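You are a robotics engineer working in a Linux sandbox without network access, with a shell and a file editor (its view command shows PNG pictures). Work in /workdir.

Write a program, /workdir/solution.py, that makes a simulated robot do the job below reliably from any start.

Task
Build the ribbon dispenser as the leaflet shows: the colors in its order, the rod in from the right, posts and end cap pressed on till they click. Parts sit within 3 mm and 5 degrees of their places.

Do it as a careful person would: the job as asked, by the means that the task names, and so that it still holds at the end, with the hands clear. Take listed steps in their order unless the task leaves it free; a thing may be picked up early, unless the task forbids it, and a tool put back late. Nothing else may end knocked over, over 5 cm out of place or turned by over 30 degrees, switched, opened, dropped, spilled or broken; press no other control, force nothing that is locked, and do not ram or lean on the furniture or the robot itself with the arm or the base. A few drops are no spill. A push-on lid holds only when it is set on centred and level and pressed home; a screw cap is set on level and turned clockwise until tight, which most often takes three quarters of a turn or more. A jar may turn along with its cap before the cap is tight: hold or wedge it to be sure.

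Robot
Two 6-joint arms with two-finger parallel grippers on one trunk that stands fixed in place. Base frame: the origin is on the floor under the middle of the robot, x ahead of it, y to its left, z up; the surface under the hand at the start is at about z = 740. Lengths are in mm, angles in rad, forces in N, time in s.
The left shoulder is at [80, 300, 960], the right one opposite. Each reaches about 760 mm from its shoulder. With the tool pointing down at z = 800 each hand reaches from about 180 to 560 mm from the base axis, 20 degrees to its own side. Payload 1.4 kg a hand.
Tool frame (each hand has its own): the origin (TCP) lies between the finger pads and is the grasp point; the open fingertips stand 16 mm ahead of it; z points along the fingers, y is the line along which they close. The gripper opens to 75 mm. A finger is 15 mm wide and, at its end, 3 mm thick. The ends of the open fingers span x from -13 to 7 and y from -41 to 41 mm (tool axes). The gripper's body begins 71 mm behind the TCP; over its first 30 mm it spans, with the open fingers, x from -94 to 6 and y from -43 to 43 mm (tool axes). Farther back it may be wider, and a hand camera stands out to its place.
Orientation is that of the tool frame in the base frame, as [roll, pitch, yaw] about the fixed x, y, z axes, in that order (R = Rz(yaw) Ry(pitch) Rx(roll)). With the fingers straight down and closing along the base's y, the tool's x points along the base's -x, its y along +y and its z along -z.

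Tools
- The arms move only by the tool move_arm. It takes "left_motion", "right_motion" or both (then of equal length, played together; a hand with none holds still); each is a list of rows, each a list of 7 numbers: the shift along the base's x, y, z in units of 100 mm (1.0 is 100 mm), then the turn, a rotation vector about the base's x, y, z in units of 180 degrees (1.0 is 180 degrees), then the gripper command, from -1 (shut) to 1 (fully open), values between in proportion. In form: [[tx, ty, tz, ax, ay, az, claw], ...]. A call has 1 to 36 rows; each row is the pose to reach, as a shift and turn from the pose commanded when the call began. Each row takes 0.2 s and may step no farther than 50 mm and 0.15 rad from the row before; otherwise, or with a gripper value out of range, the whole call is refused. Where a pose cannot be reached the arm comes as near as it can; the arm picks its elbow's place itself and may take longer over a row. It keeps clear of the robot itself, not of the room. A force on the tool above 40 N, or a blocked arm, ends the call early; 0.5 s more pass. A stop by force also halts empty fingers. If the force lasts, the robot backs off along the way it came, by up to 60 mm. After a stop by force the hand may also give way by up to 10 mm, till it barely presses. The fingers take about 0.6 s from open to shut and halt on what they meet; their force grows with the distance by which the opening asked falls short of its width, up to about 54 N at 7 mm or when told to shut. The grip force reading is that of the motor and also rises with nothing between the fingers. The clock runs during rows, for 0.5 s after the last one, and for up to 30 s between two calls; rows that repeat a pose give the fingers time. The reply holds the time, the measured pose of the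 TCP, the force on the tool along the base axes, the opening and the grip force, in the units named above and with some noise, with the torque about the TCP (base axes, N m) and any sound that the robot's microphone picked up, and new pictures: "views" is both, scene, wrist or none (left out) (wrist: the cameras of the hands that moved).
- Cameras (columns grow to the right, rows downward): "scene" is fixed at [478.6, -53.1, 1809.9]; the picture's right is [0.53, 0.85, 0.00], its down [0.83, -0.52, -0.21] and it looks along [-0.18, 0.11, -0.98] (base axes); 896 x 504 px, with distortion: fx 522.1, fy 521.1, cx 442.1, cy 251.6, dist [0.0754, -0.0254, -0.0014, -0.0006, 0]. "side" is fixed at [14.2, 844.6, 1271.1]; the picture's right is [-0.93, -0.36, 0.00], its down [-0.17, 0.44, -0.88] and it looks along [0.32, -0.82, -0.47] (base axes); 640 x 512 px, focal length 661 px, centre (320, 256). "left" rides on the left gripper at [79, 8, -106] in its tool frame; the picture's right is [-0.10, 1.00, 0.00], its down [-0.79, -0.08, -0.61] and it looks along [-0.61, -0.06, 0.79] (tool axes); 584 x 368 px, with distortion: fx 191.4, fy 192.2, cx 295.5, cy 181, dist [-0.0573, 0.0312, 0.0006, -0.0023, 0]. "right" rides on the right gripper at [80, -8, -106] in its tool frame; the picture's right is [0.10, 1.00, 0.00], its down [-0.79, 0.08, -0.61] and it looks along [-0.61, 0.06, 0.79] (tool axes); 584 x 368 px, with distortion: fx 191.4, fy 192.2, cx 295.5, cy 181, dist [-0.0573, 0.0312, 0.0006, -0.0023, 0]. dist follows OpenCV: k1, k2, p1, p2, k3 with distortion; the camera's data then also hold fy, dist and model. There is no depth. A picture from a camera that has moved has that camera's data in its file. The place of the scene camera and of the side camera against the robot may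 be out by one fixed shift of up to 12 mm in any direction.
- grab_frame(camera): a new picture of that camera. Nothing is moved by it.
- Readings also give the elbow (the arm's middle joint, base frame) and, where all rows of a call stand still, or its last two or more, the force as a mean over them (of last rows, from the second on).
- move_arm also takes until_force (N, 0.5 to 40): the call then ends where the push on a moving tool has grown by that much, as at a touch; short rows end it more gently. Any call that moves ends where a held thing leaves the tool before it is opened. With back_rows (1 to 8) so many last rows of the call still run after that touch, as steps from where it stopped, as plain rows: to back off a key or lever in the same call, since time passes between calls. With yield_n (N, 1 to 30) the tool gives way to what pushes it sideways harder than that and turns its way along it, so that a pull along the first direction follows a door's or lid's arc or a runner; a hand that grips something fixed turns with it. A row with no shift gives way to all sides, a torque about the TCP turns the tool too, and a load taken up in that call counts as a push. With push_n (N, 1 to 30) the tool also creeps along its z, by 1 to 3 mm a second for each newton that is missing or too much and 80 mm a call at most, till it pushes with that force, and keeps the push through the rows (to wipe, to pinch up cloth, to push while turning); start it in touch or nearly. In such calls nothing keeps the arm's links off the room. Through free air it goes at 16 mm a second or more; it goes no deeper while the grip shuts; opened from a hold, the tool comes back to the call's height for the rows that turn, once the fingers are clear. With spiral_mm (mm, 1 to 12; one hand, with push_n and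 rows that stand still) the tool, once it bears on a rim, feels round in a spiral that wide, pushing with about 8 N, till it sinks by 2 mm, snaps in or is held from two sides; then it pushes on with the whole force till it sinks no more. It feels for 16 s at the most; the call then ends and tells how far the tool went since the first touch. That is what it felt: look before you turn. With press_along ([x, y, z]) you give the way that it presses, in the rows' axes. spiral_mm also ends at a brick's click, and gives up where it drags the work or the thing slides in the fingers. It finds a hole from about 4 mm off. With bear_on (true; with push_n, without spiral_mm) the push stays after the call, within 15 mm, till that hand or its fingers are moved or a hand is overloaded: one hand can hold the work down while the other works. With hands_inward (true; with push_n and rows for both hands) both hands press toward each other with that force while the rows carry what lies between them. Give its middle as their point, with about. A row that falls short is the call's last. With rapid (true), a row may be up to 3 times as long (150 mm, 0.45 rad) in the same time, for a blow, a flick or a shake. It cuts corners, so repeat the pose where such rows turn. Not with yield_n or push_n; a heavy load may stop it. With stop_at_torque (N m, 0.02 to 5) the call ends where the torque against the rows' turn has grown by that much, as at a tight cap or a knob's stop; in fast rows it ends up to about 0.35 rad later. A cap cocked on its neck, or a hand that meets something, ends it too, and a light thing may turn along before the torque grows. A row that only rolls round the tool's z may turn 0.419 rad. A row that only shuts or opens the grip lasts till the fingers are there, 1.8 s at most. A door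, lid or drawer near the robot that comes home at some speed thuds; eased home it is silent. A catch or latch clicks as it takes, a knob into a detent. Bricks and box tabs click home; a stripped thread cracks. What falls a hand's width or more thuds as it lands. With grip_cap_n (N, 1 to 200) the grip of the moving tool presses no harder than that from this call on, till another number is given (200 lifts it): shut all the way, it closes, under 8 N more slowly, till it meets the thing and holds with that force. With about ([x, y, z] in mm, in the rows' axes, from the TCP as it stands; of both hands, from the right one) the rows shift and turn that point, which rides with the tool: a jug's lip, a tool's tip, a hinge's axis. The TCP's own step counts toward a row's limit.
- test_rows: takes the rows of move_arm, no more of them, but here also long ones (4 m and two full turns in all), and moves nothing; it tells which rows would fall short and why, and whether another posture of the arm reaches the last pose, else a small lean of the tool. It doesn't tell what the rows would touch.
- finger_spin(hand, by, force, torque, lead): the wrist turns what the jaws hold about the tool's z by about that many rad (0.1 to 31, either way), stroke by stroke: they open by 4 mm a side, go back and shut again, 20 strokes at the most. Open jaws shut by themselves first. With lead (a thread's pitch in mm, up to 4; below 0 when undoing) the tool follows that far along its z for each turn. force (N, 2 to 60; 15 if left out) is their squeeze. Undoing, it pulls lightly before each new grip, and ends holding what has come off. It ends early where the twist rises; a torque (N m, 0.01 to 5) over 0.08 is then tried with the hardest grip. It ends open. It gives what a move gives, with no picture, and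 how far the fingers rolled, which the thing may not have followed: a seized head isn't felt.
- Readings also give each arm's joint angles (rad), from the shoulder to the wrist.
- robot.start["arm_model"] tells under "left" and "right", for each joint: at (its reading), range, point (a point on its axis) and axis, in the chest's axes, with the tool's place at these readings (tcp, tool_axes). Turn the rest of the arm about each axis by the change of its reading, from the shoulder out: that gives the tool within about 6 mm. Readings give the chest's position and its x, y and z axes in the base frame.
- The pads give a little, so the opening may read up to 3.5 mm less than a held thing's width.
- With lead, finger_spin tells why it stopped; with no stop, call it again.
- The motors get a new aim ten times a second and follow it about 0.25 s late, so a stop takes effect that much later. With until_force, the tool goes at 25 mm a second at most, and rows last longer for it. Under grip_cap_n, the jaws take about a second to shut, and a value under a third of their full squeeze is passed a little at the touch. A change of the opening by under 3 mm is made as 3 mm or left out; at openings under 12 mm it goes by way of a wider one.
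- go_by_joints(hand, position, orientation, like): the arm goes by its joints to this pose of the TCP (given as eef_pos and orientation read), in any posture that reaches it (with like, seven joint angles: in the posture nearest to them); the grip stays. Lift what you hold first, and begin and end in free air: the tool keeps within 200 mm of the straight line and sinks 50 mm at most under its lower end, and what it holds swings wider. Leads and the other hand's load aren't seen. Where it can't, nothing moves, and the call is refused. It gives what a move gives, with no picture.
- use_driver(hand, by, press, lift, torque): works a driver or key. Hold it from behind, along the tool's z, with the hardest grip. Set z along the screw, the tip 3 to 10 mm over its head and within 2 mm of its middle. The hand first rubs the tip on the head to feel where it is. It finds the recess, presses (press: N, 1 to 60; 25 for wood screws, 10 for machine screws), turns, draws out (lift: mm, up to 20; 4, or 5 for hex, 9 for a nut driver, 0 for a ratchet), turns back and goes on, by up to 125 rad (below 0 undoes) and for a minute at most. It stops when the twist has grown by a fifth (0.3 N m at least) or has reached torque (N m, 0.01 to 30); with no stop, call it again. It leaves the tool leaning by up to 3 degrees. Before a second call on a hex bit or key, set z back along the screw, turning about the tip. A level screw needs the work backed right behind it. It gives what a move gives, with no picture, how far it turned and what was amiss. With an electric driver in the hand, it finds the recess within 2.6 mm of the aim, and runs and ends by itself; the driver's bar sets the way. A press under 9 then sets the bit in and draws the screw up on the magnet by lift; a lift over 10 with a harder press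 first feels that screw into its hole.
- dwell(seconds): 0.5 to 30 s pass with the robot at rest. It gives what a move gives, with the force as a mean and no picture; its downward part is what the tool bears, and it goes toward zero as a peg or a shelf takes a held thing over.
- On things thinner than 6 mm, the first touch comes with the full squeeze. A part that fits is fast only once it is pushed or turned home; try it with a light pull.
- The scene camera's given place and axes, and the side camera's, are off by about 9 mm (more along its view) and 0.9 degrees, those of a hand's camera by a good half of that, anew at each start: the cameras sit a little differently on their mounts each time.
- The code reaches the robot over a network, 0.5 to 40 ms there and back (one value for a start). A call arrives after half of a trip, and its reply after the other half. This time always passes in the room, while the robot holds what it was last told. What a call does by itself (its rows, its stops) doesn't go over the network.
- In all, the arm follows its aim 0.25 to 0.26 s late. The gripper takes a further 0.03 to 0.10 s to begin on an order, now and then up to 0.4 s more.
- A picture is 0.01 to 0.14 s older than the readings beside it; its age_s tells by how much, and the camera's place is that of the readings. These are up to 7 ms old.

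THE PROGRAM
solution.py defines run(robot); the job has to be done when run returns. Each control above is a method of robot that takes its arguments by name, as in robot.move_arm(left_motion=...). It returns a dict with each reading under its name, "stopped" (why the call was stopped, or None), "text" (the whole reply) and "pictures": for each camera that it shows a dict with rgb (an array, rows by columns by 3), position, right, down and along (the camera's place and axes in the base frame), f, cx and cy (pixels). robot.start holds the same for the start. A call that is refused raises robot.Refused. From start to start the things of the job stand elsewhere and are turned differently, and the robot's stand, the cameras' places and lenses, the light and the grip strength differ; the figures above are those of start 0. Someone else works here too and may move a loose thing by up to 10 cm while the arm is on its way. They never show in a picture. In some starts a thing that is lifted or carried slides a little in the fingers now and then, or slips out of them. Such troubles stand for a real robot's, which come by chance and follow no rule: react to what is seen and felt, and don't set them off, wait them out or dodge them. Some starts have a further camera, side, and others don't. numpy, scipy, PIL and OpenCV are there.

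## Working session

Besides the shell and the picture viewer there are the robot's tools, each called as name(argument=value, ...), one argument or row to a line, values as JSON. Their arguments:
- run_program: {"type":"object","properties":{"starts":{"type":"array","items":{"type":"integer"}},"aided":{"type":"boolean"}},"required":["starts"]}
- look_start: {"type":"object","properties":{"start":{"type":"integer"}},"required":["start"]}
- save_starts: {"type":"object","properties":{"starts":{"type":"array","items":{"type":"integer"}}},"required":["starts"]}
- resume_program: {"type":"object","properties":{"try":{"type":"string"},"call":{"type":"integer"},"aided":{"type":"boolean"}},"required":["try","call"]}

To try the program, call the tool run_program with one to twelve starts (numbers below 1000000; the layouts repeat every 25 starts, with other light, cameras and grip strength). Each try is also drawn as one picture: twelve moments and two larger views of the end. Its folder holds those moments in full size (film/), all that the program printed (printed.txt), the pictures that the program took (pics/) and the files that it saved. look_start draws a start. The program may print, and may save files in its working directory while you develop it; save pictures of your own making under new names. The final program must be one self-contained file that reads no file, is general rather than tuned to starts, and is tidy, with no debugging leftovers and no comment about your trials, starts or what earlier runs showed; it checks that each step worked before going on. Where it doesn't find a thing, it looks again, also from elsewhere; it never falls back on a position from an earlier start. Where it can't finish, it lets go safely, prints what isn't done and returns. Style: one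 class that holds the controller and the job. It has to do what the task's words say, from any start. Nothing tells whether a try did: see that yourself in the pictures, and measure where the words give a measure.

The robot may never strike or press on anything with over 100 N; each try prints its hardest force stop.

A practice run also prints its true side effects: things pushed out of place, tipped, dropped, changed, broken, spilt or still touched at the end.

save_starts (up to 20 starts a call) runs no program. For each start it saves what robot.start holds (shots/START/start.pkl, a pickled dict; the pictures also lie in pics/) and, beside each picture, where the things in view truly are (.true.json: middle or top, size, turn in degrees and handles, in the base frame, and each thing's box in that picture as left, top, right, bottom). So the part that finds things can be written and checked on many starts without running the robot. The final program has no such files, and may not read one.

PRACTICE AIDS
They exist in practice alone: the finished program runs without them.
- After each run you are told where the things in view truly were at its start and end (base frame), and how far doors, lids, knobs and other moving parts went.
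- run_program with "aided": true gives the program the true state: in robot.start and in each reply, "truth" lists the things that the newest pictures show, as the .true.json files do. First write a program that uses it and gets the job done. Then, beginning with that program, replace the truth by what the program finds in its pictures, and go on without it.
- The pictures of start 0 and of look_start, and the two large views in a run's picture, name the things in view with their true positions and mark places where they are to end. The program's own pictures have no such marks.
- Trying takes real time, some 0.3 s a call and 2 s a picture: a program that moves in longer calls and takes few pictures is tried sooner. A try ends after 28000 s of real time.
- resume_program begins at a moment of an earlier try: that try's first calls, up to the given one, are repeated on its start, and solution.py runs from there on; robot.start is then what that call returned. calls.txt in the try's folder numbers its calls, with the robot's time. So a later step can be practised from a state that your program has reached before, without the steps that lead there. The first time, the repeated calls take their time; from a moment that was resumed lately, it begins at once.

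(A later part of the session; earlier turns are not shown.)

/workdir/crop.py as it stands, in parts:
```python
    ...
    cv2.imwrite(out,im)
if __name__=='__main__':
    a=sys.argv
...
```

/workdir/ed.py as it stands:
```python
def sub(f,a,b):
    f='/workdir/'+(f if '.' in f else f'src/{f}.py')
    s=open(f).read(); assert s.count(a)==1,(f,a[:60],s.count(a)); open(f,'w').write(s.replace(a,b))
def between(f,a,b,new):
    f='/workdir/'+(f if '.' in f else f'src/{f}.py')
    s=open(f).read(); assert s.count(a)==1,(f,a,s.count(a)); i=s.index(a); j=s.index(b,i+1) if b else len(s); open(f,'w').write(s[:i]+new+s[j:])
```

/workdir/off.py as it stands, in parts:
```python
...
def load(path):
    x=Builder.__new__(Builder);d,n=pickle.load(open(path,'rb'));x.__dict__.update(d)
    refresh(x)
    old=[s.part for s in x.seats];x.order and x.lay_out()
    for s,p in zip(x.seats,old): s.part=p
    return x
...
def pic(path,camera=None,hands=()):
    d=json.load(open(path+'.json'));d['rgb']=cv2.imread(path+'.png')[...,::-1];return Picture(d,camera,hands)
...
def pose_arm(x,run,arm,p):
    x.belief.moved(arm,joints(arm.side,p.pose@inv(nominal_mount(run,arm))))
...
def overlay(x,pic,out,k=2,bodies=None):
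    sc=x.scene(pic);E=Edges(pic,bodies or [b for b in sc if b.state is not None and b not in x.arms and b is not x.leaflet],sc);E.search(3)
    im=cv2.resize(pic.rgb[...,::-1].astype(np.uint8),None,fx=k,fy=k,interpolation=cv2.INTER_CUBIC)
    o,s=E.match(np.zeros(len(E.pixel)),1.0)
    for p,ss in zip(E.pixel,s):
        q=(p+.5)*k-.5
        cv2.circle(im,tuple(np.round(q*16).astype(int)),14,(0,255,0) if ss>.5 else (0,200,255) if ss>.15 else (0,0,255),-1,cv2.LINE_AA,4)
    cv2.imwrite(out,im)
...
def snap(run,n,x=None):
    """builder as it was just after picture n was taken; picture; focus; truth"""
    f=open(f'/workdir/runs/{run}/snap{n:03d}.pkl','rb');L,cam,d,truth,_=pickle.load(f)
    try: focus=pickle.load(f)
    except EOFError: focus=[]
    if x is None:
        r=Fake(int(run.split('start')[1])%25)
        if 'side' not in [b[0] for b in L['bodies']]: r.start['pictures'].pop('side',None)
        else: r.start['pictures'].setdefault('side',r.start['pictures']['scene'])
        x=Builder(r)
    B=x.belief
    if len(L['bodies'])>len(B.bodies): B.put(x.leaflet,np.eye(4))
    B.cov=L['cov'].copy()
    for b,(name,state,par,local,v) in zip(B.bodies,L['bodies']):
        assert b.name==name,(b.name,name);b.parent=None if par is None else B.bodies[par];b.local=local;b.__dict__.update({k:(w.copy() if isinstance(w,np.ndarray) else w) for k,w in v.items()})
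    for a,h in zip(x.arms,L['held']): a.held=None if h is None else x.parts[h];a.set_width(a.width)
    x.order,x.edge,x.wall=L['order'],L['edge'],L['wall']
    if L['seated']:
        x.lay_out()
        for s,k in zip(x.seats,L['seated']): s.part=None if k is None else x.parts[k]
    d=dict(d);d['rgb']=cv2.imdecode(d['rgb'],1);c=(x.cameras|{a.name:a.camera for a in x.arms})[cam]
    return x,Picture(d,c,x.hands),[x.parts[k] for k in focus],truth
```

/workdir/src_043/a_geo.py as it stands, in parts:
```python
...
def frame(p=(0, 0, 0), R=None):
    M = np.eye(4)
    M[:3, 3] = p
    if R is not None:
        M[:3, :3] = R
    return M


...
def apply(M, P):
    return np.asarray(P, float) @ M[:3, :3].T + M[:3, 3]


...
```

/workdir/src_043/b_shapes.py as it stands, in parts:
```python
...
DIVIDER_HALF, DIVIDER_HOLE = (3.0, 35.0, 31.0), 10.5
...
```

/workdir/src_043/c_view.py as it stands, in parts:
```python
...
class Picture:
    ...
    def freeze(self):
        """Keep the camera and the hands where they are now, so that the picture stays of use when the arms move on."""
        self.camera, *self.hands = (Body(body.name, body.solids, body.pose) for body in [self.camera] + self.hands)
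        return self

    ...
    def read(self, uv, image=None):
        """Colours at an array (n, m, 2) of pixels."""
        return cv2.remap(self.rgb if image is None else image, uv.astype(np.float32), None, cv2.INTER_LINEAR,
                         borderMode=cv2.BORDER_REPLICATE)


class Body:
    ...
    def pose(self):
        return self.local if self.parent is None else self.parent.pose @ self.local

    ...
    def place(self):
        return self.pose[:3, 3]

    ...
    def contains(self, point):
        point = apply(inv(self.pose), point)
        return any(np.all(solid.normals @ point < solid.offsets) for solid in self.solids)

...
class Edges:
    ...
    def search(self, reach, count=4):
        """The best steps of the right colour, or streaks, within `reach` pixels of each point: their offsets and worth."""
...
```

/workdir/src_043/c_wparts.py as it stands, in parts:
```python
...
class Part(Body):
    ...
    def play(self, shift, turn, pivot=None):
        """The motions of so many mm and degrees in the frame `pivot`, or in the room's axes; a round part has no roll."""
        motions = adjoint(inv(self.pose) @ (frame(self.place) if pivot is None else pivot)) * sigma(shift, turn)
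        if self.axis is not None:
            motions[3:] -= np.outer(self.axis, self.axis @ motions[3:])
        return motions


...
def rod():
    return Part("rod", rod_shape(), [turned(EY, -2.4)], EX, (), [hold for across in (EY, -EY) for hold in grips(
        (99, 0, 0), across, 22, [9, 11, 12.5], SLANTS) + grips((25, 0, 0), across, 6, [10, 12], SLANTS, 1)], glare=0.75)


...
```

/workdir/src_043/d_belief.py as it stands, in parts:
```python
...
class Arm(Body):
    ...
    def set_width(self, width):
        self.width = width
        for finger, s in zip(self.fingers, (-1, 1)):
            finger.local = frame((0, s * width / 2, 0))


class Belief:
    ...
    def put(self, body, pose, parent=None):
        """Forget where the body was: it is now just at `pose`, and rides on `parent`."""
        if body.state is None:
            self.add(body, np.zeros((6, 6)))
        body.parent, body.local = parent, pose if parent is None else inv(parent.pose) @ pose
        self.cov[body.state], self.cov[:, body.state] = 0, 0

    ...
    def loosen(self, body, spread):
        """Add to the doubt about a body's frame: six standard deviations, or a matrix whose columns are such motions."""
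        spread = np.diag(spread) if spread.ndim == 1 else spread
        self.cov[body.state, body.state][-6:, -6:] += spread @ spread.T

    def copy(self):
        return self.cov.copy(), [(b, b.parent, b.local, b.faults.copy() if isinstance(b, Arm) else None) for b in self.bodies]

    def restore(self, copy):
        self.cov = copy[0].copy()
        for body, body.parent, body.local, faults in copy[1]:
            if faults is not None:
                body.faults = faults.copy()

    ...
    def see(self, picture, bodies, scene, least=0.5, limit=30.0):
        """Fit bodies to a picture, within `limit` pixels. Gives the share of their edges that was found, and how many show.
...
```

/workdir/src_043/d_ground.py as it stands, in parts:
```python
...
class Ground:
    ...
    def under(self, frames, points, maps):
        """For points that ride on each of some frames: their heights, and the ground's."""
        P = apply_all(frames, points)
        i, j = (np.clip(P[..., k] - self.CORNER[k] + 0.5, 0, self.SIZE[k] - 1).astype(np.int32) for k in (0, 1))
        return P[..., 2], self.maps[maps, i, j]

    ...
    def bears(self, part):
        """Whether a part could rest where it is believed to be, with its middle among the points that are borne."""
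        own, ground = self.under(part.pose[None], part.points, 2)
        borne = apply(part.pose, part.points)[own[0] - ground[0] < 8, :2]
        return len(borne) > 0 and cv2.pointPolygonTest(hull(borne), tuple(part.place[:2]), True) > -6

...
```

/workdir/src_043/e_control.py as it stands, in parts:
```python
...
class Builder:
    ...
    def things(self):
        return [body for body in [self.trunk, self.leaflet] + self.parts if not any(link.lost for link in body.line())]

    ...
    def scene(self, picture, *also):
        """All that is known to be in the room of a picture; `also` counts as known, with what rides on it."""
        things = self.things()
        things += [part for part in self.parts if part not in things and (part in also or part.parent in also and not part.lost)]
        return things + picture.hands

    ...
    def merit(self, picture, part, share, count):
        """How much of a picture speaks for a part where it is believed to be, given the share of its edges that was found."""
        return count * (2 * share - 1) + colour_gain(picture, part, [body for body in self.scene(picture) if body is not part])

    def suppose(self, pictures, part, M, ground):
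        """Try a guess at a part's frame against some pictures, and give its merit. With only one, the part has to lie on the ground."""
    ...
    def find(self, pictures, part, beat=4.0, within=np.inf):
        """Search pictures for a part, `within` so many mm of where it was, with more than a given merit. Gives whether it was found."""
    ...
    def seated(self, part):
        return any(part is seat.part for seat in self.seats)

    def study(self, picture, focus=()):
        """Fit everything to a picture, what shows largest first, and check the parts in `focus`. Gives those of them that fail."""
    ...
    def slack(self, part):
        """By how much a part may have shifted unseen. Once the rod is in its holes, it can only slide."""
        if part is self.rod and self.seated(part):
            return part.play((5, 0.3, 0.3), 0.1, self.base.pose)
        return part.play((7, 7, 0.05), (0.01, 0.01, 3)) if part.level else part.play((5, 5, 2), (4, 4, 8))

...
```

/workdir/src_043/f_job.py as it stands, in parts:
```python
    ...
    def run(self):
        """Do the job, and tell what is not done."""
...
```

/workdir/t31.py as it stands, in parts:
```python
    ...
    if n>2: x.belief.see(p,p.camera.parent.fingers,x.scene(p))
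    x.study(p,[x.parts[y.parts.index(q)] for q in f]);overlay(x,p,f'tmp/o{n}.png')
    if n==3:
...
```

```bash
cd /workdir && sed -n '/^71 112s fit/,/^123 187s/p' runs/045_start84/log.txt | cut -c1-170 | head -60; cat > t68.py <<'E'
from off import *
R='044_start84'
def getpic(x,name):
    arm=x.left if 'left' in name else x.right
    p=pic(f'runs/{R}/pics/{name}',arm.camera,x.hands);pose_arm(x,'x_start9',arm,p);arm.set_width(75);return p
def setup():
    x=load('runs/045_start84/state0071.pkl')
    spare=[d for d in x.dividers if not x.seated(d)];d=min(spare,key=lambda d:d.place[1])
    x.belief.put(d,frame((390,230,780)));d.lost,d.sure,d.stray=True,False,True
    x.belief.loosen(x.base,x.slack(x.base))
    return x,d
def hole(d): return apply(d.pose,np.array([0,0,DIVIDER_HOLE]))
if __name__=='__main__':
    x,d=setup()
    f=x.suppose
    def g(pics,part,M,gr):
        r=f(pics,part,M,gr)
        if r>0 and len(pics)>1: print('   ',round(r),part.place,part.pose[:3,2])
        return r
    x.suppose=g
    p=getpic(x,'107_left');x.study(p,[x.base]);print(x.find([p],d),d.place,d.pose[:3,2])
    for names in (('109_left','113_right','117_left'),('128_left','130_left','134_right')):
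        P=[]
        for n in names:
            p=getpic(x,n);x.study(p);P.append(p.freeze())
        print(x.find(P,d,12,90),d.place,d.pose[:3,2])
        for n,p in zip(names,P): overlay(x,p,f'tmp/o{n}.png',bodies=[d])
E
python3 t68.py
```

```text
71 112s fit divider
71 112s prepare divider divider
  plan -> (left <0 -1 20|yaw 90 lean 10 side 0> 6 <402 10 805|yaw 0 lean 10 side 0> None) 0.0s
71 112s take left divider <0 -1 20|yaw 90 lean 10 side 0> 6 16
    v17 l [divi] spoo9 base9 rod 9 purp8 pink7 yell8 gree8 divi9 divi8 divi8 divi9 divi9 
    shut 5.2 57.5
    v18 l [base,divi] base9 rod 9 spoo9 gree8 pink7 divi9 rod9 divi9 divi8 bar8 
79 126s insert left divider <402 10 805|yaw 0 lean 10 side 0>
      off 36.6 [0.8 0.1 0. ] F [0.3 0.5 0.3]
    v19 l [base,divi] base9 rod 9 spoo9 gree7 rod9 divi8 divi9 divi8 pink9 bar8 
      off 14.9 [-0.4 -0.7  0. ] F [0.4 0.  0.6]
      off 5.0 [0.2 0.2 0. ] F [0.1 0.  0.4]
      off -0.4 [0.5 0.4 0. ] F [ 0.6 -1.1  5.3]
    v20 l [base,divi] base9 rod 9 spoo9 gree7 pink7 rod9 divi9 divi9 divi9 bar8 
    misfit divider [ 0.2 -0.  -0. ] [-0.   0.1  0.2] doubt [0.2 0.3 0.3 0.5 0.3 0.3]
86 134s fit divider
86 134s prepare divider divider
  plan -> (left <0 -1 20|yaw 90 lean 10 side 0> 6 <401 -31 805|yaw 0 lean 10 side 0> None) 0.0s
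86 134s take left divider <0 -1 20|yaw 90 lean 10 side 0> 6 16
    v21 l [divi] spoo8 base8 purp9 yell8 pink7 gree8 divi9 divi8 divi9 divi9 divi9 
    shut 5.5 57.9
    v22 l [base,divi] base9 rod 9 spoo10 gree7 rod8 divi8 divi9 divi9 bar8 divi9 
93 148s insert left divider <401 -31 805|yaw 0 lean 10 side 0>
      off 36.8 [-0.4  1.5  0. ] F [ 0.6 -0.4 -0.3]
    v23 l [base,divi] base9 rod 9 spoo9 gree7 rod9 divi6 divi6 divi9 divi9 bar8 divi9 
      off 17.4 [0.4 1.7 0. ] F [ 1.2 -0.4  2.8]
      off 17.4 [0.6 1.6 0. ] F [-1.   1.   2.4]
      off 16.7 [0.7 1.7 0. ] F [ 0.4 -0.2  6. ]
  vantage -> (4.9 <326 -170 867|yaw 103 lean 24 side -16>) 0.3s
    v24 l [base,divi] base9 rod 9 spoo9 gree7 rod9 divi6 divi6 divi9 divi9 bar8 divi9 
    v25 r [base,divi] base7 base7 spoo8 rod 10 divi2 divi9 divi6 divi8 divi10 divi9 
HALT the divider has slid in the fingers
105 166s fit divider
    v26 l [base,divi] base9 rod 9 spoo9 gree7 rod8 divi9 divi9 divi9 bar8 divi8 pink9 
108 169s insert left divider <400 -32 821|yaw 0 lean 10 side 1>
      off 36.4 [-2.6  1.3  0. ] F [-1.7  1.5 -1.3]
  vantage -> (4.7 <297 -157 820|yaw 110 lean 35 side -6>) 0.2s
    v27 l [base,divi] base9 rod 9 spoo9 gree8 rod8 divi9 divi8 divi9 bar8 divi9 
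    v28 r [base,divi] base7 base7 spoo7 rod 10 divi8 divi8 divi8 
    v29 l [base,divi] base9 rod 9 spoo9 gree8 rod8 divi9 divi9 divi9 bar9 divi9 
    v30 r [base,divi] base7 base7 spoo8 rod 10 pink4 purp5 yell6 divi7 divi8 divi7 divi7 
      off 15.0 [ 0.8 -1.6  0. ] F [0.9 0.1 0. ]
      off 12.9 [-1.2 -1.6  0. ] F [0.1 0.8 0.1]
      off 4.3 [ 0.1 -0.3  0. ] F [ 0.1 -0.2 -0.8]
118 178s park right
      off -0.8 [ 0.1 -0.3  0. ] F [-1.2  0.4  1.3]
    v31 l [base,divi] base9 rod 9 spoo9 gree8 rod9 divi9 divi9 divi9 bar8 divi9 
    misfit divider [ 0. -0. -0.] [-0.  -0.3  0. ] doubt [0.2 0.3 0.3 0.5 0.3 0.3]
123 187s fit divider
True [367.73 224.09 762.93] [ 0.06 -1.    0.01]
    1044 [367.63 223.92 762.75] [ 0.06 -1.    0.  ]
    1045 [367.64 223.94 762.76] [ 0.06 -1.    0.  ]
    1040 [367.62 223.93 762.81] [ 0.06 -1.    0.  ]
    1042 [367.65 223.93 762.77] [ 0.06 -1.    0.  ]
    1048 [367.64 223.94 762.77] [ 0.06 -1.    0.  ]
    907 [367.43 224.01 762.92] [-0.06  1.    0.  ]
    912 [367.46 224.03 762.87] [-0.06  1.    0.01]
    909 [367.44 224.01 762.89] [-0.06  1.    0.  ]
    915 [367.62 224.06 762.99] [-0.06  1.    0.  ]
    503 [361.47 229.41 772.02] [0.97 0.09 0.23]
    1045 [367.64 223.93 762.78] [ 0.06 -1.    0.  ]
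    1047 [367.65 223.93 762.76] [ 0.06 -1.    0.  ]
    259 [357.45 223.62 773.06] [-0.02 -0.99  0.12]
    250 [357.53 223.57 773.14] [-0.02 -0.99  0.12]
    720 [371.61 228.46 760.81] [1.   0.05 0.02]
    527 [372.53 233.28 756.36] [-1.   -0.04 -0.03]
    637 [371.45 218.5  765.13] [1.   0.02 0.02]
    917 [367.54 224.05 762.94] [-0.06  1.    0.  ]
    909 [367.53 224.05 762.96] [-0.06  1.    0.  ]
    284 [372.84 238.23 752.38] [-1.   -0.04 -0.04]
    648 [371.79 223.37 761.4 ] [-0.98 -0.05 -0.2 ]
    517 [362.96 222.12 768.12] [-0.97 -0.11 -0.22]
    523 [363.51 222.06 768.27] [-0.96 -0.14 -0.26]
    702 [372.32 228.58 760.31] [1.   0.03 0.02]
    521 [361.62 229.4  771.74] [0.97 0.1  0.23]
    521 [361.69 229.43 771.6 ] [0.97 0.1  0.23]
    405 [361.61 229.82 770.66] [0.79 0.12 0.6 ]
    909 [367.58 224.07 762.93] [-0.06  1.    0.  ]
    407 [362.13 229.55 769.89] [0.79 0.12 0.6 ]
    913 [367.56 224.05 762.92] [-0.06  1.    0.  ]
    471 [366.26 225.14 763.97] [-0.82 -0.06 -0.58]
    443 [362.5  227.97 769.21] [-0.82 -0.06 -0.57]
    429 [364.22 223.95 760.01] [-0.13 -0.95  0.29]
    479 [362.75 227.66 761.87] [-0.3  -0.81  0.51]
    1037 [367.64 223.93 762.77] [ 0.06 -1.    0.  ]
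    1044 [367.64 223.93 762.76] [ 0.06 -1.    0.  ]
    1047 [367.65 223.93 762.77] [ 0.06 -1.    0.  ]
    1039 [367.64 223.92 762.78] [ 0.06 -1.    0.  ]
    1041 [367.71 223.93 762.75] [ 0.06 -1.    0.  ]
    1044 [367.72 223.93 762.78] [ 0.06 -1.    0.  ]
    910 [367.76 224.06 762.99] [-0.06  1.    0.01]
    113 [373.25 244.13 747.96] [-1.   -0.03 -0.03]
    1043 [367.72 223.93 762.76] [ 0.06 -1.    0.  ]
    156 [373.44 242.41 749.07] [1.   0.04 0.05]
    915 [367.75 224.06 762.96] [-0.06  1.    0.01]
    715 [371.41 228.52 760.71] [1.   0.06 0.02]
    152 [373.14 242.26 749.32] [-1.   -0.03 -0.05]
    199 [366.66 201.35 775.97] [ 0.14  0.35 -0.93]
    220 [366.93 208.55 771.09] [-0.15 -0.22  0.96]
    910 [367.74 224.05 762.98] [-0.06  1.    0.01]
    907 [367.69 224.05 762.96] [-0.06  1.    0.  ]
    1042 [367.73 223.91 762.78] [ 0.06 -1.    0.  ]
    191 [366.83 201.33 775.93] [-0.11 -0.34  0.93]
    140 [373.49 243.03 748.61] [1.   0.04 0.04]
    1040 [367.72 223.91 762.78] [ 0.06 -1.    0.  ]
    119 [373.53 243.76 748.04] [1.   0.04 0.04]
    1044 [367.72 223.92 762.76] [ 0.06 -1.    0.  ]
    1043 [367.73 223.92 762.77] [ 0.06 -1.    0.  ]
    698 [372.34 228.66 760.24] [1.   0.03 0.02]
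    912 [367.76 224.06 762.98] [-0.06  1.    0.01]
    714 [371.51 228.57 760.7 ] [1.   0.06 0.01]
    192 [366.9  202.23 775.74] [-0.1  -0.35  0.93]
    1039 [367.73 223.92 762.77] [ 0.06 -1.    0.  ]
    1042 [367.72 223.92 762.74] [ 0.06 -1.    0.  ]
    97 [386.66 242.93 749.85] [ 0.92  0.33 -0.2 ]
    1043 [367.65 223.9  762.7 ] [ 0.06 -1.    0.  ]
    910 [367.67 224.05 762.95] [-0.06  1.    0.01]
    1042 [367.66 223.91 762.73] [ 0.06 -1.    0.  ]
    1047 [367.65 223.91 762.72] [ 0.06 -1.    0.  ]
    914 [367.69 224.05 762.94] [-0.06  1.    0.01]
    677 [370.98 224.83 766.47] [ 0.98 -0.04 -0.18]
    695 [370.91 225.04 766.56] [-0.98  0.04  0.21]
    693 [370.89 225.08 766.6 ] [-0.98  0.04  0.21]
    678 [371.16 225.02 766.73] [ 0.98 -0.05 -0.17]
    1043 [367.68 223.9  762.7 ] [ 0.06 -1.    0.  ]
    914 [367.69 224.06 762.93] [-0.06  1.    0.01]
    1049 [367.67 223.9  762.71] [ 0.06 -1.    0.  ]
    678 [370.94 224.85 766.52] [ 0.98 -0.05 -0.18]
    697 [371.   225.14 766.7 ] [-0.98  0.04  0.21]
    1043 [367.67 223.91 762.7 ] [ 0.06 -1.    0.  ]
    916 [367.67 224.04 762.94] [-0.06  1.    0.01]
    679 [370.86 224.83 766.42] [ 0.98 -0.05 -0.18]
    1039 [367.67 223.9  762.71] [ 0.06 -1.    0.  ]
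    690 [371.   225.05 766.67] [-0.98  0.04  0.21]
    693 [371.11 225.18 766.86] [-0.98  0.04  0.21]
    691 [371.13 225.26 766.96] [-0.98  0.04  0.21]
    1042 [367.67 223.9  762.69] [ 0.06 -1.   -0.  ]
    673 [371.14 225.08 766.91] [ 0.98 -0.05 -0.18]
    1045 [367.65 223.91 762.71] [ 0.06 -1.    0.  ]
    1045 [367.66 223.9  762.74] [ 0.06 -1.    0.  ]
    649 [369.61 221.8  763.88] [ 0.98 -0.06 -0.2 ]
    697 [370.71 225.03 766.5 ] [-0.98  0.04  0.2 ]
    507 [365.31 221.53 766.29] [-0.94 -0.17 -0.3 ]
    913 [367.55 224.06 762.94] [-0.06  1.    0.  ]
    915 [367.73 224.06 762.98] [-0.06  1.    0.01]
    688 [371.06 225.19 766.83] [-0.98  0.04  0.21]
    914 [367.72 224.07 762.95] [-0.06  1.    0.01]
    684 [370.55 224.62 765.96] [ 0.98 -0.05 -0.19]
True [367.67 223.9  762.71] [ 0.06 -1.    0.  ]
    620 [362.95 242.99 769.31] [0.99 0.01 0.13]
    618 [362.87 243.   769.44] [0.99 0.01 0.13]
    942 [368.1  240.04 762.68] [-0.02  1.    0.01]
    948 [368.12 240.04 762.66] [-0.02  1.    0.01]
    936 [368.12 240.07 762.66] [-0.02  1.    0.01]
    936 [368.12 240.08 762.62] [-0.02  1.    0.01]
    558 [364.97 243.62 763.54] [-0.94 -0.02 -0.34]
    561 [364.9  243.56 763.69] [-0.94 -0.02 -0.34]
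    411 [366.74 244.08 748.61] [-0.99 -0.05  0.1 ]
    420 [367.07 243.89 748.8 ] [-0.99 -0.04  0.09]
    472 [368.26 243.61 751.55] [1.   0.02 0.04]
    920 [367.34 240.16 762.4 ] [-0.01  1.    0.02]
    459 [359.73 238.26 761.47] [-0.02  0.88  0.47]
    484 [360.9  238.4  761.24] [-0.02  0.89  0.46]
    593 [366.67 241.75 761.83] [ 0.98 -0.02  0.2 ]
    952 [368.09 240.03 762.69] [-0.02  1.    0.01]
    606 [362.65 232.52 770.39] [0.99 0.02 0.11]
    614 [362.58 232.52 770.31] [0.99 0.02 0.11]
    541 [366.39 242.05 761.74] [ 0.92 -0.03  0.38]
    953 [368.12 240.06 762.65] [-0.02  1.    0.01]
    553 [366.16 241.97 762.16] [ 0.92 -0.03  0.38]
    261 [355.44 242.07 774.25] [-0.51  0.03 -0.86]
    858 [367.94 240.08 762.15] [-0.04  1.   -0.06]
    957 [368.11 240.13 762.55] [-0.02  1.    0.01]
    420 [368.96 231.62 753.45] [ 1.   -0.01 -0.06]
    647 [370.01 236.9  759.29] [-1.    0.03  0.07]
    412 [364.82 231.47 754.61] [-0.02  1.   -0.07]
    896 [367.94 240.15 762.65] [-0.04  1.   -0.05]
    643 [370.03 237.12 759.67] [-1.    0.03  0.07]
    80 [371.15 259.61 779.16] [ 0.22 -0.07  0.97]
    1028 [368.06 239.78 762.81] [ 0.03 -1.    0.02]
    956 [368.07 240.17 762.51] [-0.02  1.    0.01]
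    778 [367.82 240.06 758.02] [ 0.02 -0.99 -0.17]
    940 [368.15 240.02 762.74] [-0.03  1.    0.01]
    939 [368.14 240.01 762.75] [-0.03  1.    0.01]
    443 [370.88 246.46 751.87] [-1.   -0.02 -0.01]
    212 [370.46 260.16 748.71] [1.   0.03 0.03]
    553 [371.38 249.4  756.8 ] [-1.   -0.05  0.02]
    648 [366.57 235.87 766.4 ] [-0.99 -0.12  0.07]
    217 [370.3  260.11 748.75] [1.   0.03 0.03]
    220 [370.41 260.07 748.8 ] [1.   0.03 0.03]
    938 [368.14 240.03 762.68] [-0.03  1.    0.01]
    1064 [368.14 239.83 762.67] [ 0.03 -1.   -0.01]
    945 [368.14 240.03 762.72] [-0.03  1.    0.01]
    686 [363.55 243.24 768.  ] [-0.99 -0.03 -0.15]
    718 [364.98 239.96 763.69] [ 1.    0.05 -0.03]
    1062 [368.13 239.81 762.69] [ 0.03 -1.   -0.01]
    596 [365.3  239.24 764.83] [-0.96  0.11 -0.24]
    934 [368.19 240.09 762.57] [-0.02  1.    0.02]
    551 [366.16 242.03 762.08] [ 0.93 -0.03  0.38]
    953 [368.11 240.15 762.53] [-0.02  1.    0.01]
    939 [368.14 240.03 762.73] [-0.03  1.    0.01]
True [368.14 239.83 762.67] [ 0.03 -1.   -0.01]
```

```bash
cd /workdir && cat src/d_ground.py && cat > t69.py <<'E'
from t68 import *
x,d=setup()
p=getpic(x,'107_left');x.study(p,[x.base]);x.find([p],d);d.sure=False
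P=[]
for n in ('128_left','130_left','134_right'):
    p=getpic(x,n);x.study(p);P.append(p.freeze())
f=x.suppose;import collections;C=collections.Counter()
def g(pics,part,M,gr):
    r=f(pics,part,M,gr)
    if np.linalg.norm(part.place-(368.1,240,762.7))<1 and abs(part.pose[1,2])>.99: C[(round(part.pose[1,2]),r>0,bool(gr.bears(part)),any(b.contains(part.place) for b in x.things() if b is not part))]+=1
    return r
x.suppose=g
print(x.find(P,d,12,90),d.place,d.pose[:3,2],C)
E
python3 t69.py
```

```text
# ---------------------------------------------------------------- room for the hands

TIGHT, FAIR, WIDE = 0, 1, 2


@functools.cache
def hand_points(width, opening):
    """Points on all that a hand sweeps as it closes from `opening` to `width`, and which of them are fingertip."""
    profile, points = np.array(FINGER[::-1]), []
    for z in (15.5, 12, 8, 4, 0, -5, -11, -18, -25, -32, -39, -45, -56, -70):
        x0, x1, inner, outer = (np.interp(z, profile[:, 0], column) for column in profile.T[1:])
        pitch = 5 if z > -12 else 12
        points += [grid(spaced(x0, x1, pitch), side * spaced(width / 2 + inner, opening / 2 + outer, pitch + 2), [z]) for side in (-1, 1)]
    points += [grid(spaced(-94, 6, 14), spaced(-48, 48, 14), [-62]), grid((-94, 6), spaced(-48, 48, 14), (-80, -100)),
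               grid((-76, -44, -12), (-32, 0, 32), (-130, -160, -190)), grid((77, 97), (-18, 0, 18), (-127, -107)),
               grid(spaced(0, 70, 12), (-8, 8), [-112])]
    points = np.concatenate(points)
    return points, points[:, 2] > -12


class Ground:
    """The height of everything as seen from above, on a grid of 1 mm, widened by several margins and, last, narrowed.

    A wall stands on the right, at y = `wall`. The tool frames in `shunned` have led to mishaps.
    """

    CORNER, SIZE, WIDENED = np.array([-100, -850]), (1150, 1700), (0, 2, 6, 14)
    # Per kind of margin, for the rest of a hand and for its fingertips: the map to use and the height to keep above it.
    MAP = np.array([(2, 1), (3, 2), (3, 3)])
    ABOVE = np.array([(4.0, 1.0), (10.0, 2.0), (16.0, 16.0)])

    def __init__(self, bodies, wall, shunned):
        self.wall, self.shunned = wall, shunned
        height = np.full(self.SIZE, TABLE, np.float32)
        for P in sorted((apply(body.pose, solid.points) for body in bodies for solid in body.solids), key=lambda P: P[:, 2].max()):
            hull = cv2.convexHull(np.round(8 * (P[:, :2] - self.CORNER)[:, ::-1]).astype(np.int32))
            cv2.fillConvexPoly(height, hull, float(P[:, 2].max()), shift=3)
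        self.maps = np.stack([cv2.dilate(height, np.ones((2 * r + 1,) * 2)) for r in self.WIDENED] + [cv2.erode(height, np.ones((5, 5)))])

    def under(self, frames, points, maps):
        """For points that ride on each of some frames: their heights, and the ground's."""
        P = apply_all(frames, points)
        i, j = (np.clip(P[..., k] - self.CORNER[k] + 0.5, 0, self.SIZE[k] - 1).astype(np.int32) for k in (0, 1))
        return P[..., 2], self.maps[maps, i, j]

    def clearance(self, frames, points, tips, margin):
        """How far each frame could sink with that margin kept."""
        own, ground = self.under(frames, points, self.MAP[margin, tips.astype(int)])
        return (own - ground - self.ABOVE[margin, tips.astype(int)]).min(1)

    def costs(self, arm, frames, width, opening, push=None, steep=1.5):
        """How awkward it is to come down to each of the tool frames, and to push that way; infinite where it cannot be done."""
        cost = np.full(len(frames), np.inf)
        clear = np.minimum(frames[:, 1, 3] + 40, frames[:, 1, 3] - frames[:, 1, :3] @ TOOL_FROM_WRIST) > self.wall + 160
        which = np.flatnonzero(clear & (frames[:, 2, 2] < -0.45) & (np.abs(frames[:, 2, 1]) < 0.55))
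        room = np.minimum(arm.room(frames[which]), arm.room(shifted(frames[which], 45 * EZ)) + 0.03)
        which, room = which[room > 0.05], room[room > 0.05]
        if len(which):
            M, hand = frames[which], hand_points(width, opening)
            strain = steep * (np.arccos(np.minimum(-M[:, 2, 2], 1)) / (45 * DEG)) ** 2
            if push is not None:
                strain = (np.linalg.norm(np.cross(M[:, :3, :3] @ TOOL_FROM_WRIST, push), axis=1) / (45 if push[2] else 90)) ** 2
            strain += sum(2 * np.exp(-np.sum(((M - bad) / (0.7, 0.7, 0.7, 30)) ** 2, (1, 2))) for bad in self.shunned)
            strain += 4 * np.maximum(0.5 + M[:, 2, :3] @ unit(-arm.camera.local[:3, 3]), 0)
            tight = self.clearance(M, *hand, TIGHT)
            squeeze = np.clip(-self.clearance(M, *hand, FAIR) / 4, 0, 1) + np.clip(1 - tight / 1.5, 0, 1)
            cost[which] = np.where(tight > 0, 0.12 / room + strain + 5 * M[:, 2, 1] ** 2 + squeeze, np.inf)
        return cost

    def holds(self, arm, part, poses, spare, push=None):
        """Per grip: the least cost of holding a part at all of the poses with `spare` mm of opening, and the turn that gives it."""
        cost = np.zeros((len(part.turns), len(part.grips)))
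        for width in np.unique(part.widths):
            group = part.widths == width
            tools = (part.turns[:, None] @ part.grips[group]).reshape(-1, 4, 4)
            for pose in poses:
                cost[:, group] += self.costs(arm, pose @ tools, width, min(width + spare, 75), push).reshape(len(part.turns), -1) / len(poses)
        return cost.min(0), cost.argmin(0)

    def landing(self, part, way):
        """The frame in which a part, about as it is, first touches the ground as it comes along a direction."""
        M = part.pose
        for stance in part.stances:
            up = M[:3, :3].T @ EZ
            ups = part.turns[:, :3, :3] @ stance[2, :3]
            if part.axis is not None:
                ups = np.array([(u @ part.axis) * part.axis + np.linalg.norm(np.cross(u, part.axis)) * unit(up - (up @ part.axis) * part.axis)
                                for u in ups])
            if np.max(ups @ up) > np.cos(9 * DEG):
                M = frame(M[:3, 3], turn_onto(M[:3, :3] @ ups[np.argmax(ups @ up)], EZ) @ M[:3, :3])
        frames = np.array([shifted(M, t * way) for t in np.arange(-25, 40, 0.25)])
        own, ground = self.under(frames, part.points, -1)
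        return frames[np.argmax((own - ground).min(1) < 0.2)]

    def bears(self, part):
        """Whether a part could rest where it is believed to be, with its middle among the points that are borne."""
        own, ground = self.under(part.pose[None], part.points, 2)
        borne = apply(part.pose, part.points)[own[0] - ground[0] < 8, :2]
        return len(borne) > 0 and cv2.pointPolygonTest(hull(borne), tuple(part.place[:2]), True) > -6

    def rests(self, part, frames):
        """Those of a part's frames at floor level in which it can be left on the table or a board, clear of other things; raised onto it."""
        low, high = (self.under(frames, part.points, k)[1] for k in (0, 3))
        level = (high.max(1) - low.min(1) < 1) & (low.min(1) < TABLE + BOARD_TOP + 2)
        return shifted(frames[level], low[level].max(1)[:, None] * EZ)

    def space(self, spots):
        """How far the spots are from anything that stands on the table."""
        distance = cv2.distanceTransform((self.maps[0] < TABLE + 2).astype(np.uint8), cv2.DIST_L2, 5)
        return distance[tuple((spots - self.CORNER).astype(int).T)]
True [367.92 240.   762.63] [ 0.04 -1.    0.03] Counter({(1, np.True_, True, False): 20, (-1, False, False, False): 15, (-1, np.True_, True, False): 1})
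```

```bash
cd /workdir && cat > t70.py <<'E'
from off import *
import re
np.set_printoptions(precision=0)
A=[]
for f in sorted(glob.glob('runs/03[5-8]_*/log.txt')+glob.glob('runs/04[2-5]_*/log.txt')):
    t=open(f).read();run=f.split('/')[1]
    m=re.search(r' inspect\n.*?v(\d+) l \[base,divi.*?v(\d+) r \[base,divi',t,re.S)
    if not m or not os.path.exists(f'runs/{run}/snap{int(m[1]):03d}.pkl'): continue
    ev=0
    for n in (m[1],m[2]):
        x,p,fo,_=snap(run,int(n));x.study(p,fo)
        e=[]
        for s in x.seats:
            share,count=x.belief.see(p,[s.part],x.scene(p),np.inf);e.append(x.merit(p,s.part,share+.1,count))
        ev=ev+np.array(e)
    A.append(ev)
A=np.array(A);print(len(A));print(np.percentile(A,(0,5,50),axis=0))
E
python3 t70.py; python3 - <<'E'
import glob,re,collections
C=collections.Counter()
for f in sorted(glob.glob('/workdir/runs/03[5-8]_*/log.txt')+glob.glob('/workdir/runs/04[2-5]_*/log.txt')):
    t=open(f).read()
    for m in re.finditer(r'(\d+) \d+s insert right rod.*?(\d+) \d+s park left.*?(\d+) \d+s fit',t,re.S):
        C[(int(m[2])-int(m[1]),int(m[3])-int(m[2]))]+=1
print(sorted(C.items()))
E
```

```text
45
[[ 19.   7.  18.  21.  67. 193. 157. 139. 190.   4.  33.  -3.  -4. 109.]
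 [ 71.  49.  43.  36.  71. 233. 174. 158. 211.  10.  47.  -3.  -3. 139.]
 [118.  81.  75.  70. 128. 323. 279. 236. 246.  29.  97.   6.   0. 278.]]
[((8, 8), 8), ((8, 31), 1), ((9, 8), 3), ((10, 8), 17), ((12, 8), 1), ((13, 8), 1), ((13, 17), 1), ((14, 8), 3), ((15, 8), 3), ((16, 8), 6), ((19, 8), 1), ((22, 8), 1)]
```

```bash
cd /workdir && python3 - <<'E'
from ed import *
sub('d_ground','''        own, ground = self.under(part.pose[None], part.points, 2)
        borne = apply(part.pose, part.points)[own[0] - ground[0] < 8, :2]
''','''        points = np.concatenate([scale * part.points for scale in (1, 0.7, 0.4)])
        own, ground = self.under(part.pose[None], points, 2)
        borne = apply(part.pose, points)[own[0] - ground[0] < 8, :2]
''')
E
python3 t69.py; grep -c "find3 divider True" runs/*/log.txt | grep -v ":0" | tr '\n' ' '; ls -d runs/*/snap001.pkl | head -1
```

```text
True [368.04 239.91 762.5 ] [ 0.02 -1.   -0.01] Counter({(1, np.True_, True, False): 20, (-1, np.True_, True, False): 16})
runs/027_start16/log.txt:1 runs/030_start18/log.txt:3 runs/030_start23/log.txt:12 runs/030_start24/log.txt:4 runs/030_start3/log.txt:10 runs/031_start24/log.txt:1 runs/031_start3/log.txt:3 runs/032_start1/log.txt:2 runs/032_start16/log.txt:4 runs/032_start18/log.txt:4 runs/032_start23/log.txt:4 runs/032_start4/log.txt:9 runs/032_start8/log.txt:1 runs/033_start1/log.txt:5 runs/033_start11/log.txt:5 runs/033_start13/log.txt:12 runs/033_start18/log.txt:5 runs/033_start6/log.txt:8 runs/033_start8/log.txt:6 runs/034_start2/log.txt:1 runs/034_start20/log.txt:1 runs/035_start42/log.txt:1 runs/035_start44/log.txt:1 runs/038_start62/log.txt:1 runs/038_start65/log.txt:1 runs/042_start65/log.txt:3 runs/043_start75/log.txt:1 runs/025_start11/snap001.pkl
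```

```bash
cd /workdir && cat > t71.py <<'E'
from off import *
import re
out=[]
for f in sorted(glob.glob('runs/03[2-8]_*/log.txt')+glob.glob('runs/04[2-5]_*/log.txt')):
    t=open(f).read();run=f.split('/')[1]
    for m in re.finditer(r'v(\d+) find3 divider True \[(.*?)\]',t):
        n=int(m[1]);place=np.array(m[2].split(),float)
        try:
            y=snap(run,n+1)[0];k=int(np.argmin([np.linalg.norm(d.place-place) for d in y.dividers]));M=y.dividers[k].pose
            if np.linalg.norm(M[:3,3]-place)>2: continue
            P=[]
            for i in (n-2,n-1,n):
                x,p,fo,_=snap(run,i);x.study(p);P.append(p.freeze())
        except Exception as e: continue
        d=x.dividers[k];g=x.ground(d,x.leaflet);b=x.belief.copy();r=[]
        for T in [np.eye(4)]+d.mimics:
            v=[]
            for j in range(3): v.append(x.suppose(P[j:]+P[:j],d,M@T,g));x.belief.restore(b)
            r.append(round(max(v)))
        out.append((r[0]-max(r[1:]),run,n,r,round(abs(M[2,0]),2)))
out.sort();print(len(out));[print(o) for o in out[:16]];print([o[0] for o in out[16:]])
E
timeout 560 python3 t71.py
```

```text
74
(-109, '032_start8', 14, [841, 0, 950, 553], np.float64(1.0))
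(0, '032_start4', 104, [46, 18, 46, 19], np.float64(0.26))
(12, '032_start18', 13, [430, 359, 418, 377], np.float64(0.01))
(12, '032_start4', 29, [61, 41, 47, 49], np.float64(0.2))
(19, '033_start11', 47, [523, 427, 504, 426], np.float64(0.0))
(22, '033_start1', 84, [319, 241, 297, 234], np.float64(0.0))
(24, '033_start6', 86, [524, 458, 500, 441], np.float64(0.01))
(26, '038_start62', 19, [43, 0, 17, -7], np.float64(0.89))
(30, '033_start1', 36, [626, 460, 596, 485], np.float64(0.01))
(30, '033_start6', 33, [412, 330, 382, 339], np.float64(0.06))
(32, '032_start4', 155, [210, 0, 178, 0], np.float64(0.29))
(35, '033_start11', 12, [475, 359, 440, 372], np.float64(0.01))
(38, '033_start8', 132, [102, 19, 64, 0], np.float64(1.0))
(40, '032_start18', 54, [80, 0, 40, 0], np.float64(1.0))
(41, '032_start18', 22, [84, 0, 43, 0], np.float64(1.0))
(41, '032_start23', 93, [466, 350, 425, 343], np.float64(0.0))
[41, 42, 43, 43, 46, 47, 47, 47, 48, 48, 51, 54, 54, 55, 55, 55, 55, 58, 59, 59, 60, 60, 61, 64, 65, 65, 67, 74, 76, 78, 79, 80, 81, 87, 87, 88, 88, 90, 91, 97, 99, 99, 102, 106, 111, 118, 119, 121, 123, 127, 130, 132, 136, 137, 138, 139, 146, 150]
```

```bash
cd /workdir && cat > t72.py <<'E'
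from off import *
import re,collections
out=collections.defaultdict(list)
def diff(x,p,d):
    b=x.belief.copy();r=[]
    for T in [np.eye(4)]+[d.mimics[len(d.mimics)//2]]:
        x.belief.put(d,d.pose@T,d.parent);x.belief.loosen(d,d.play(.5,.5))
        r.append(x.merit(p,d,*x.belief.see(p,[d],x.scene(p),limit=4.5)));x.belief.restore(b)
    return r[0]-r[1]
if __name__=='__main__':
  for f in sorted(glob.glob('runs/03[2-8]_*/log.txt')+glob.glob('runs/04[2-5]_*/log.txt')):
    t=open(f).read();run=f.split('/')[1]
    for m in re.finditer(r'v(\d+) [lr] \[(base,)?divi\]',t):
        n=int(m[1])
        try:
            fh=open(f'runs/{run}/snap{n:03d}.pkl','rb');L=pickle.load(fh)[0];k=pickle.load(fh)[-1]
            if not L['bodies'][L['parts'][k]][4]['stray']: continue
            x,p,fo,_=snap(run,n)
        except Exception as e: continue
        d=fo[-1];held=d.parent in x.arms
        if not held and not d.sure: continue
        if x.study(p,fo): continue
        out['held own' if d.parent is p.camera.parent else 'held other' if held else 'lying'].append((round(diff(x,p,d)),run[:3]+'_'+run[9:],n))
  for k,v in out.items():
    v.sort();print(k,len(v),np.percentile([a[0] for a in v],(5,25,50,75)),v[:14])
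E
timeout 570 python3 t72.py
```

```text
lying 71 [ 0.  15.5 28.  37. ] [(-65, '032_8', 15), (-5, '033_6', 34), (-3, '032_4', 105), (0, '032_18', 14), (0, '032_4', 61), (2, '032_4', 156), (5, '033_1', 85), (10, '033_1', 71), (11, '033_11', 13), (11, '033_6', 41), (12, '033_1', 17), (12, '033_6', 87), (13, '032_23', 94), (13, '038_62', 20)]
held own 361 [ 2.  9. 14. 21.] [(-78, '032_8', 16), (-49, '032_8', 17), (-25, '032_8', 21), (-10, '032_8', 38), (-7, '032_8', 40), (-3, '038_58', 20), (-1, '036_57', 46), (-1, '038_63', 18), (0, '032_1', 50), (0, '036_57', 48), (0, '038_58', 19), (0, '038_58', 24), (0, '038_58', 33), (1, '032_16', 41)]
held other 317 [-2.2  4.   8.  13. ] [(-27, '032_8', 20), (-13, '032_8', 37), (-11, '032_8', 39), (-6, '035_42', 39), (-5, '032_1', 28), (-5, '032_18', 27), (-5, '032_4', 191), (-5, '032_8', 19), (-5, '034_20', 32), (-5, '035_42', 41), (-4, '032_4', 78), (-4, '032_8', 18), (-4, '033_13', 30), (-4, '033_13', 95)]
```

```bash
cd /workdir && sed -e 's/(base,)?divi/(base,)?(post|end )/' -e "s/out\['held own'/out[d.name,'held own'/" t72.py > t73.py && timeout 570 python3 t73.py
```

```text
('post', 'lying') 27 [14.5 36.  40.  48. ] [(9, '043_75', 105), (10, '043_76', 59), (25, '036_50', 75), (28, '043_79', 53), (31, '034_2', 146), (33, '036_48', 69), (34, '035_43', 80), (38, '034_5', 68), (38, '035_47', 54), (39, '043_81', 73), (40, '035_44', 95), (40, '038_65', 80), (40, '038_68', 73), (40, '043_80', 82)]
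('post', 'held own') 33 [21.2 32.  41.  51. ] [(13, '043_76', 60), (17, '034_2', 147), (24, '038_68', 74), (26, '043_75', 113), (27, '043_81', 74), (28, '043_75', 106), (29, '043_75', 109), (30, '043_75', 107), (32, '043_75', 111), (32, '043_75', 115), (34, '038_65', 81), (34, '043_75', 72), (36, '035_43', 81), (37, '036_48', 70)]
('end cap', 'lying') 13 [-6.6 -2.   0.   6. ] [(-12, '042_64', 117), (-3, '042_64', 100), (-3, '042_64', 104), (-2, '042_64', 185), (-1, '042_64', 108), (-1, '042_64', 189), (0, '042_64', 193), (1, '042_64', 126), (5, '042_64', 197), (6, '042_64', 201), (9, '034_14', 86), (9, '034_15', 95), (9, '034_9', 78)]
('end cap', 'held own') 4 [ 3.15  3.75  7.   12.  ] [(3, '034_14', 87), (4, '042_64', 127), (10, '034_15', 96), (18, '034_9', 79)]
('post', 'held other') 7 [ 2.6  8.5 13.  14.5] [(2, '038_58', 104), (4, '038_58', 106), (13, '043_75', 112), (13, '043_75', 114), (14, '043_75', 116), (15, '043_75', 110), (17, '043_75', 108)]
```

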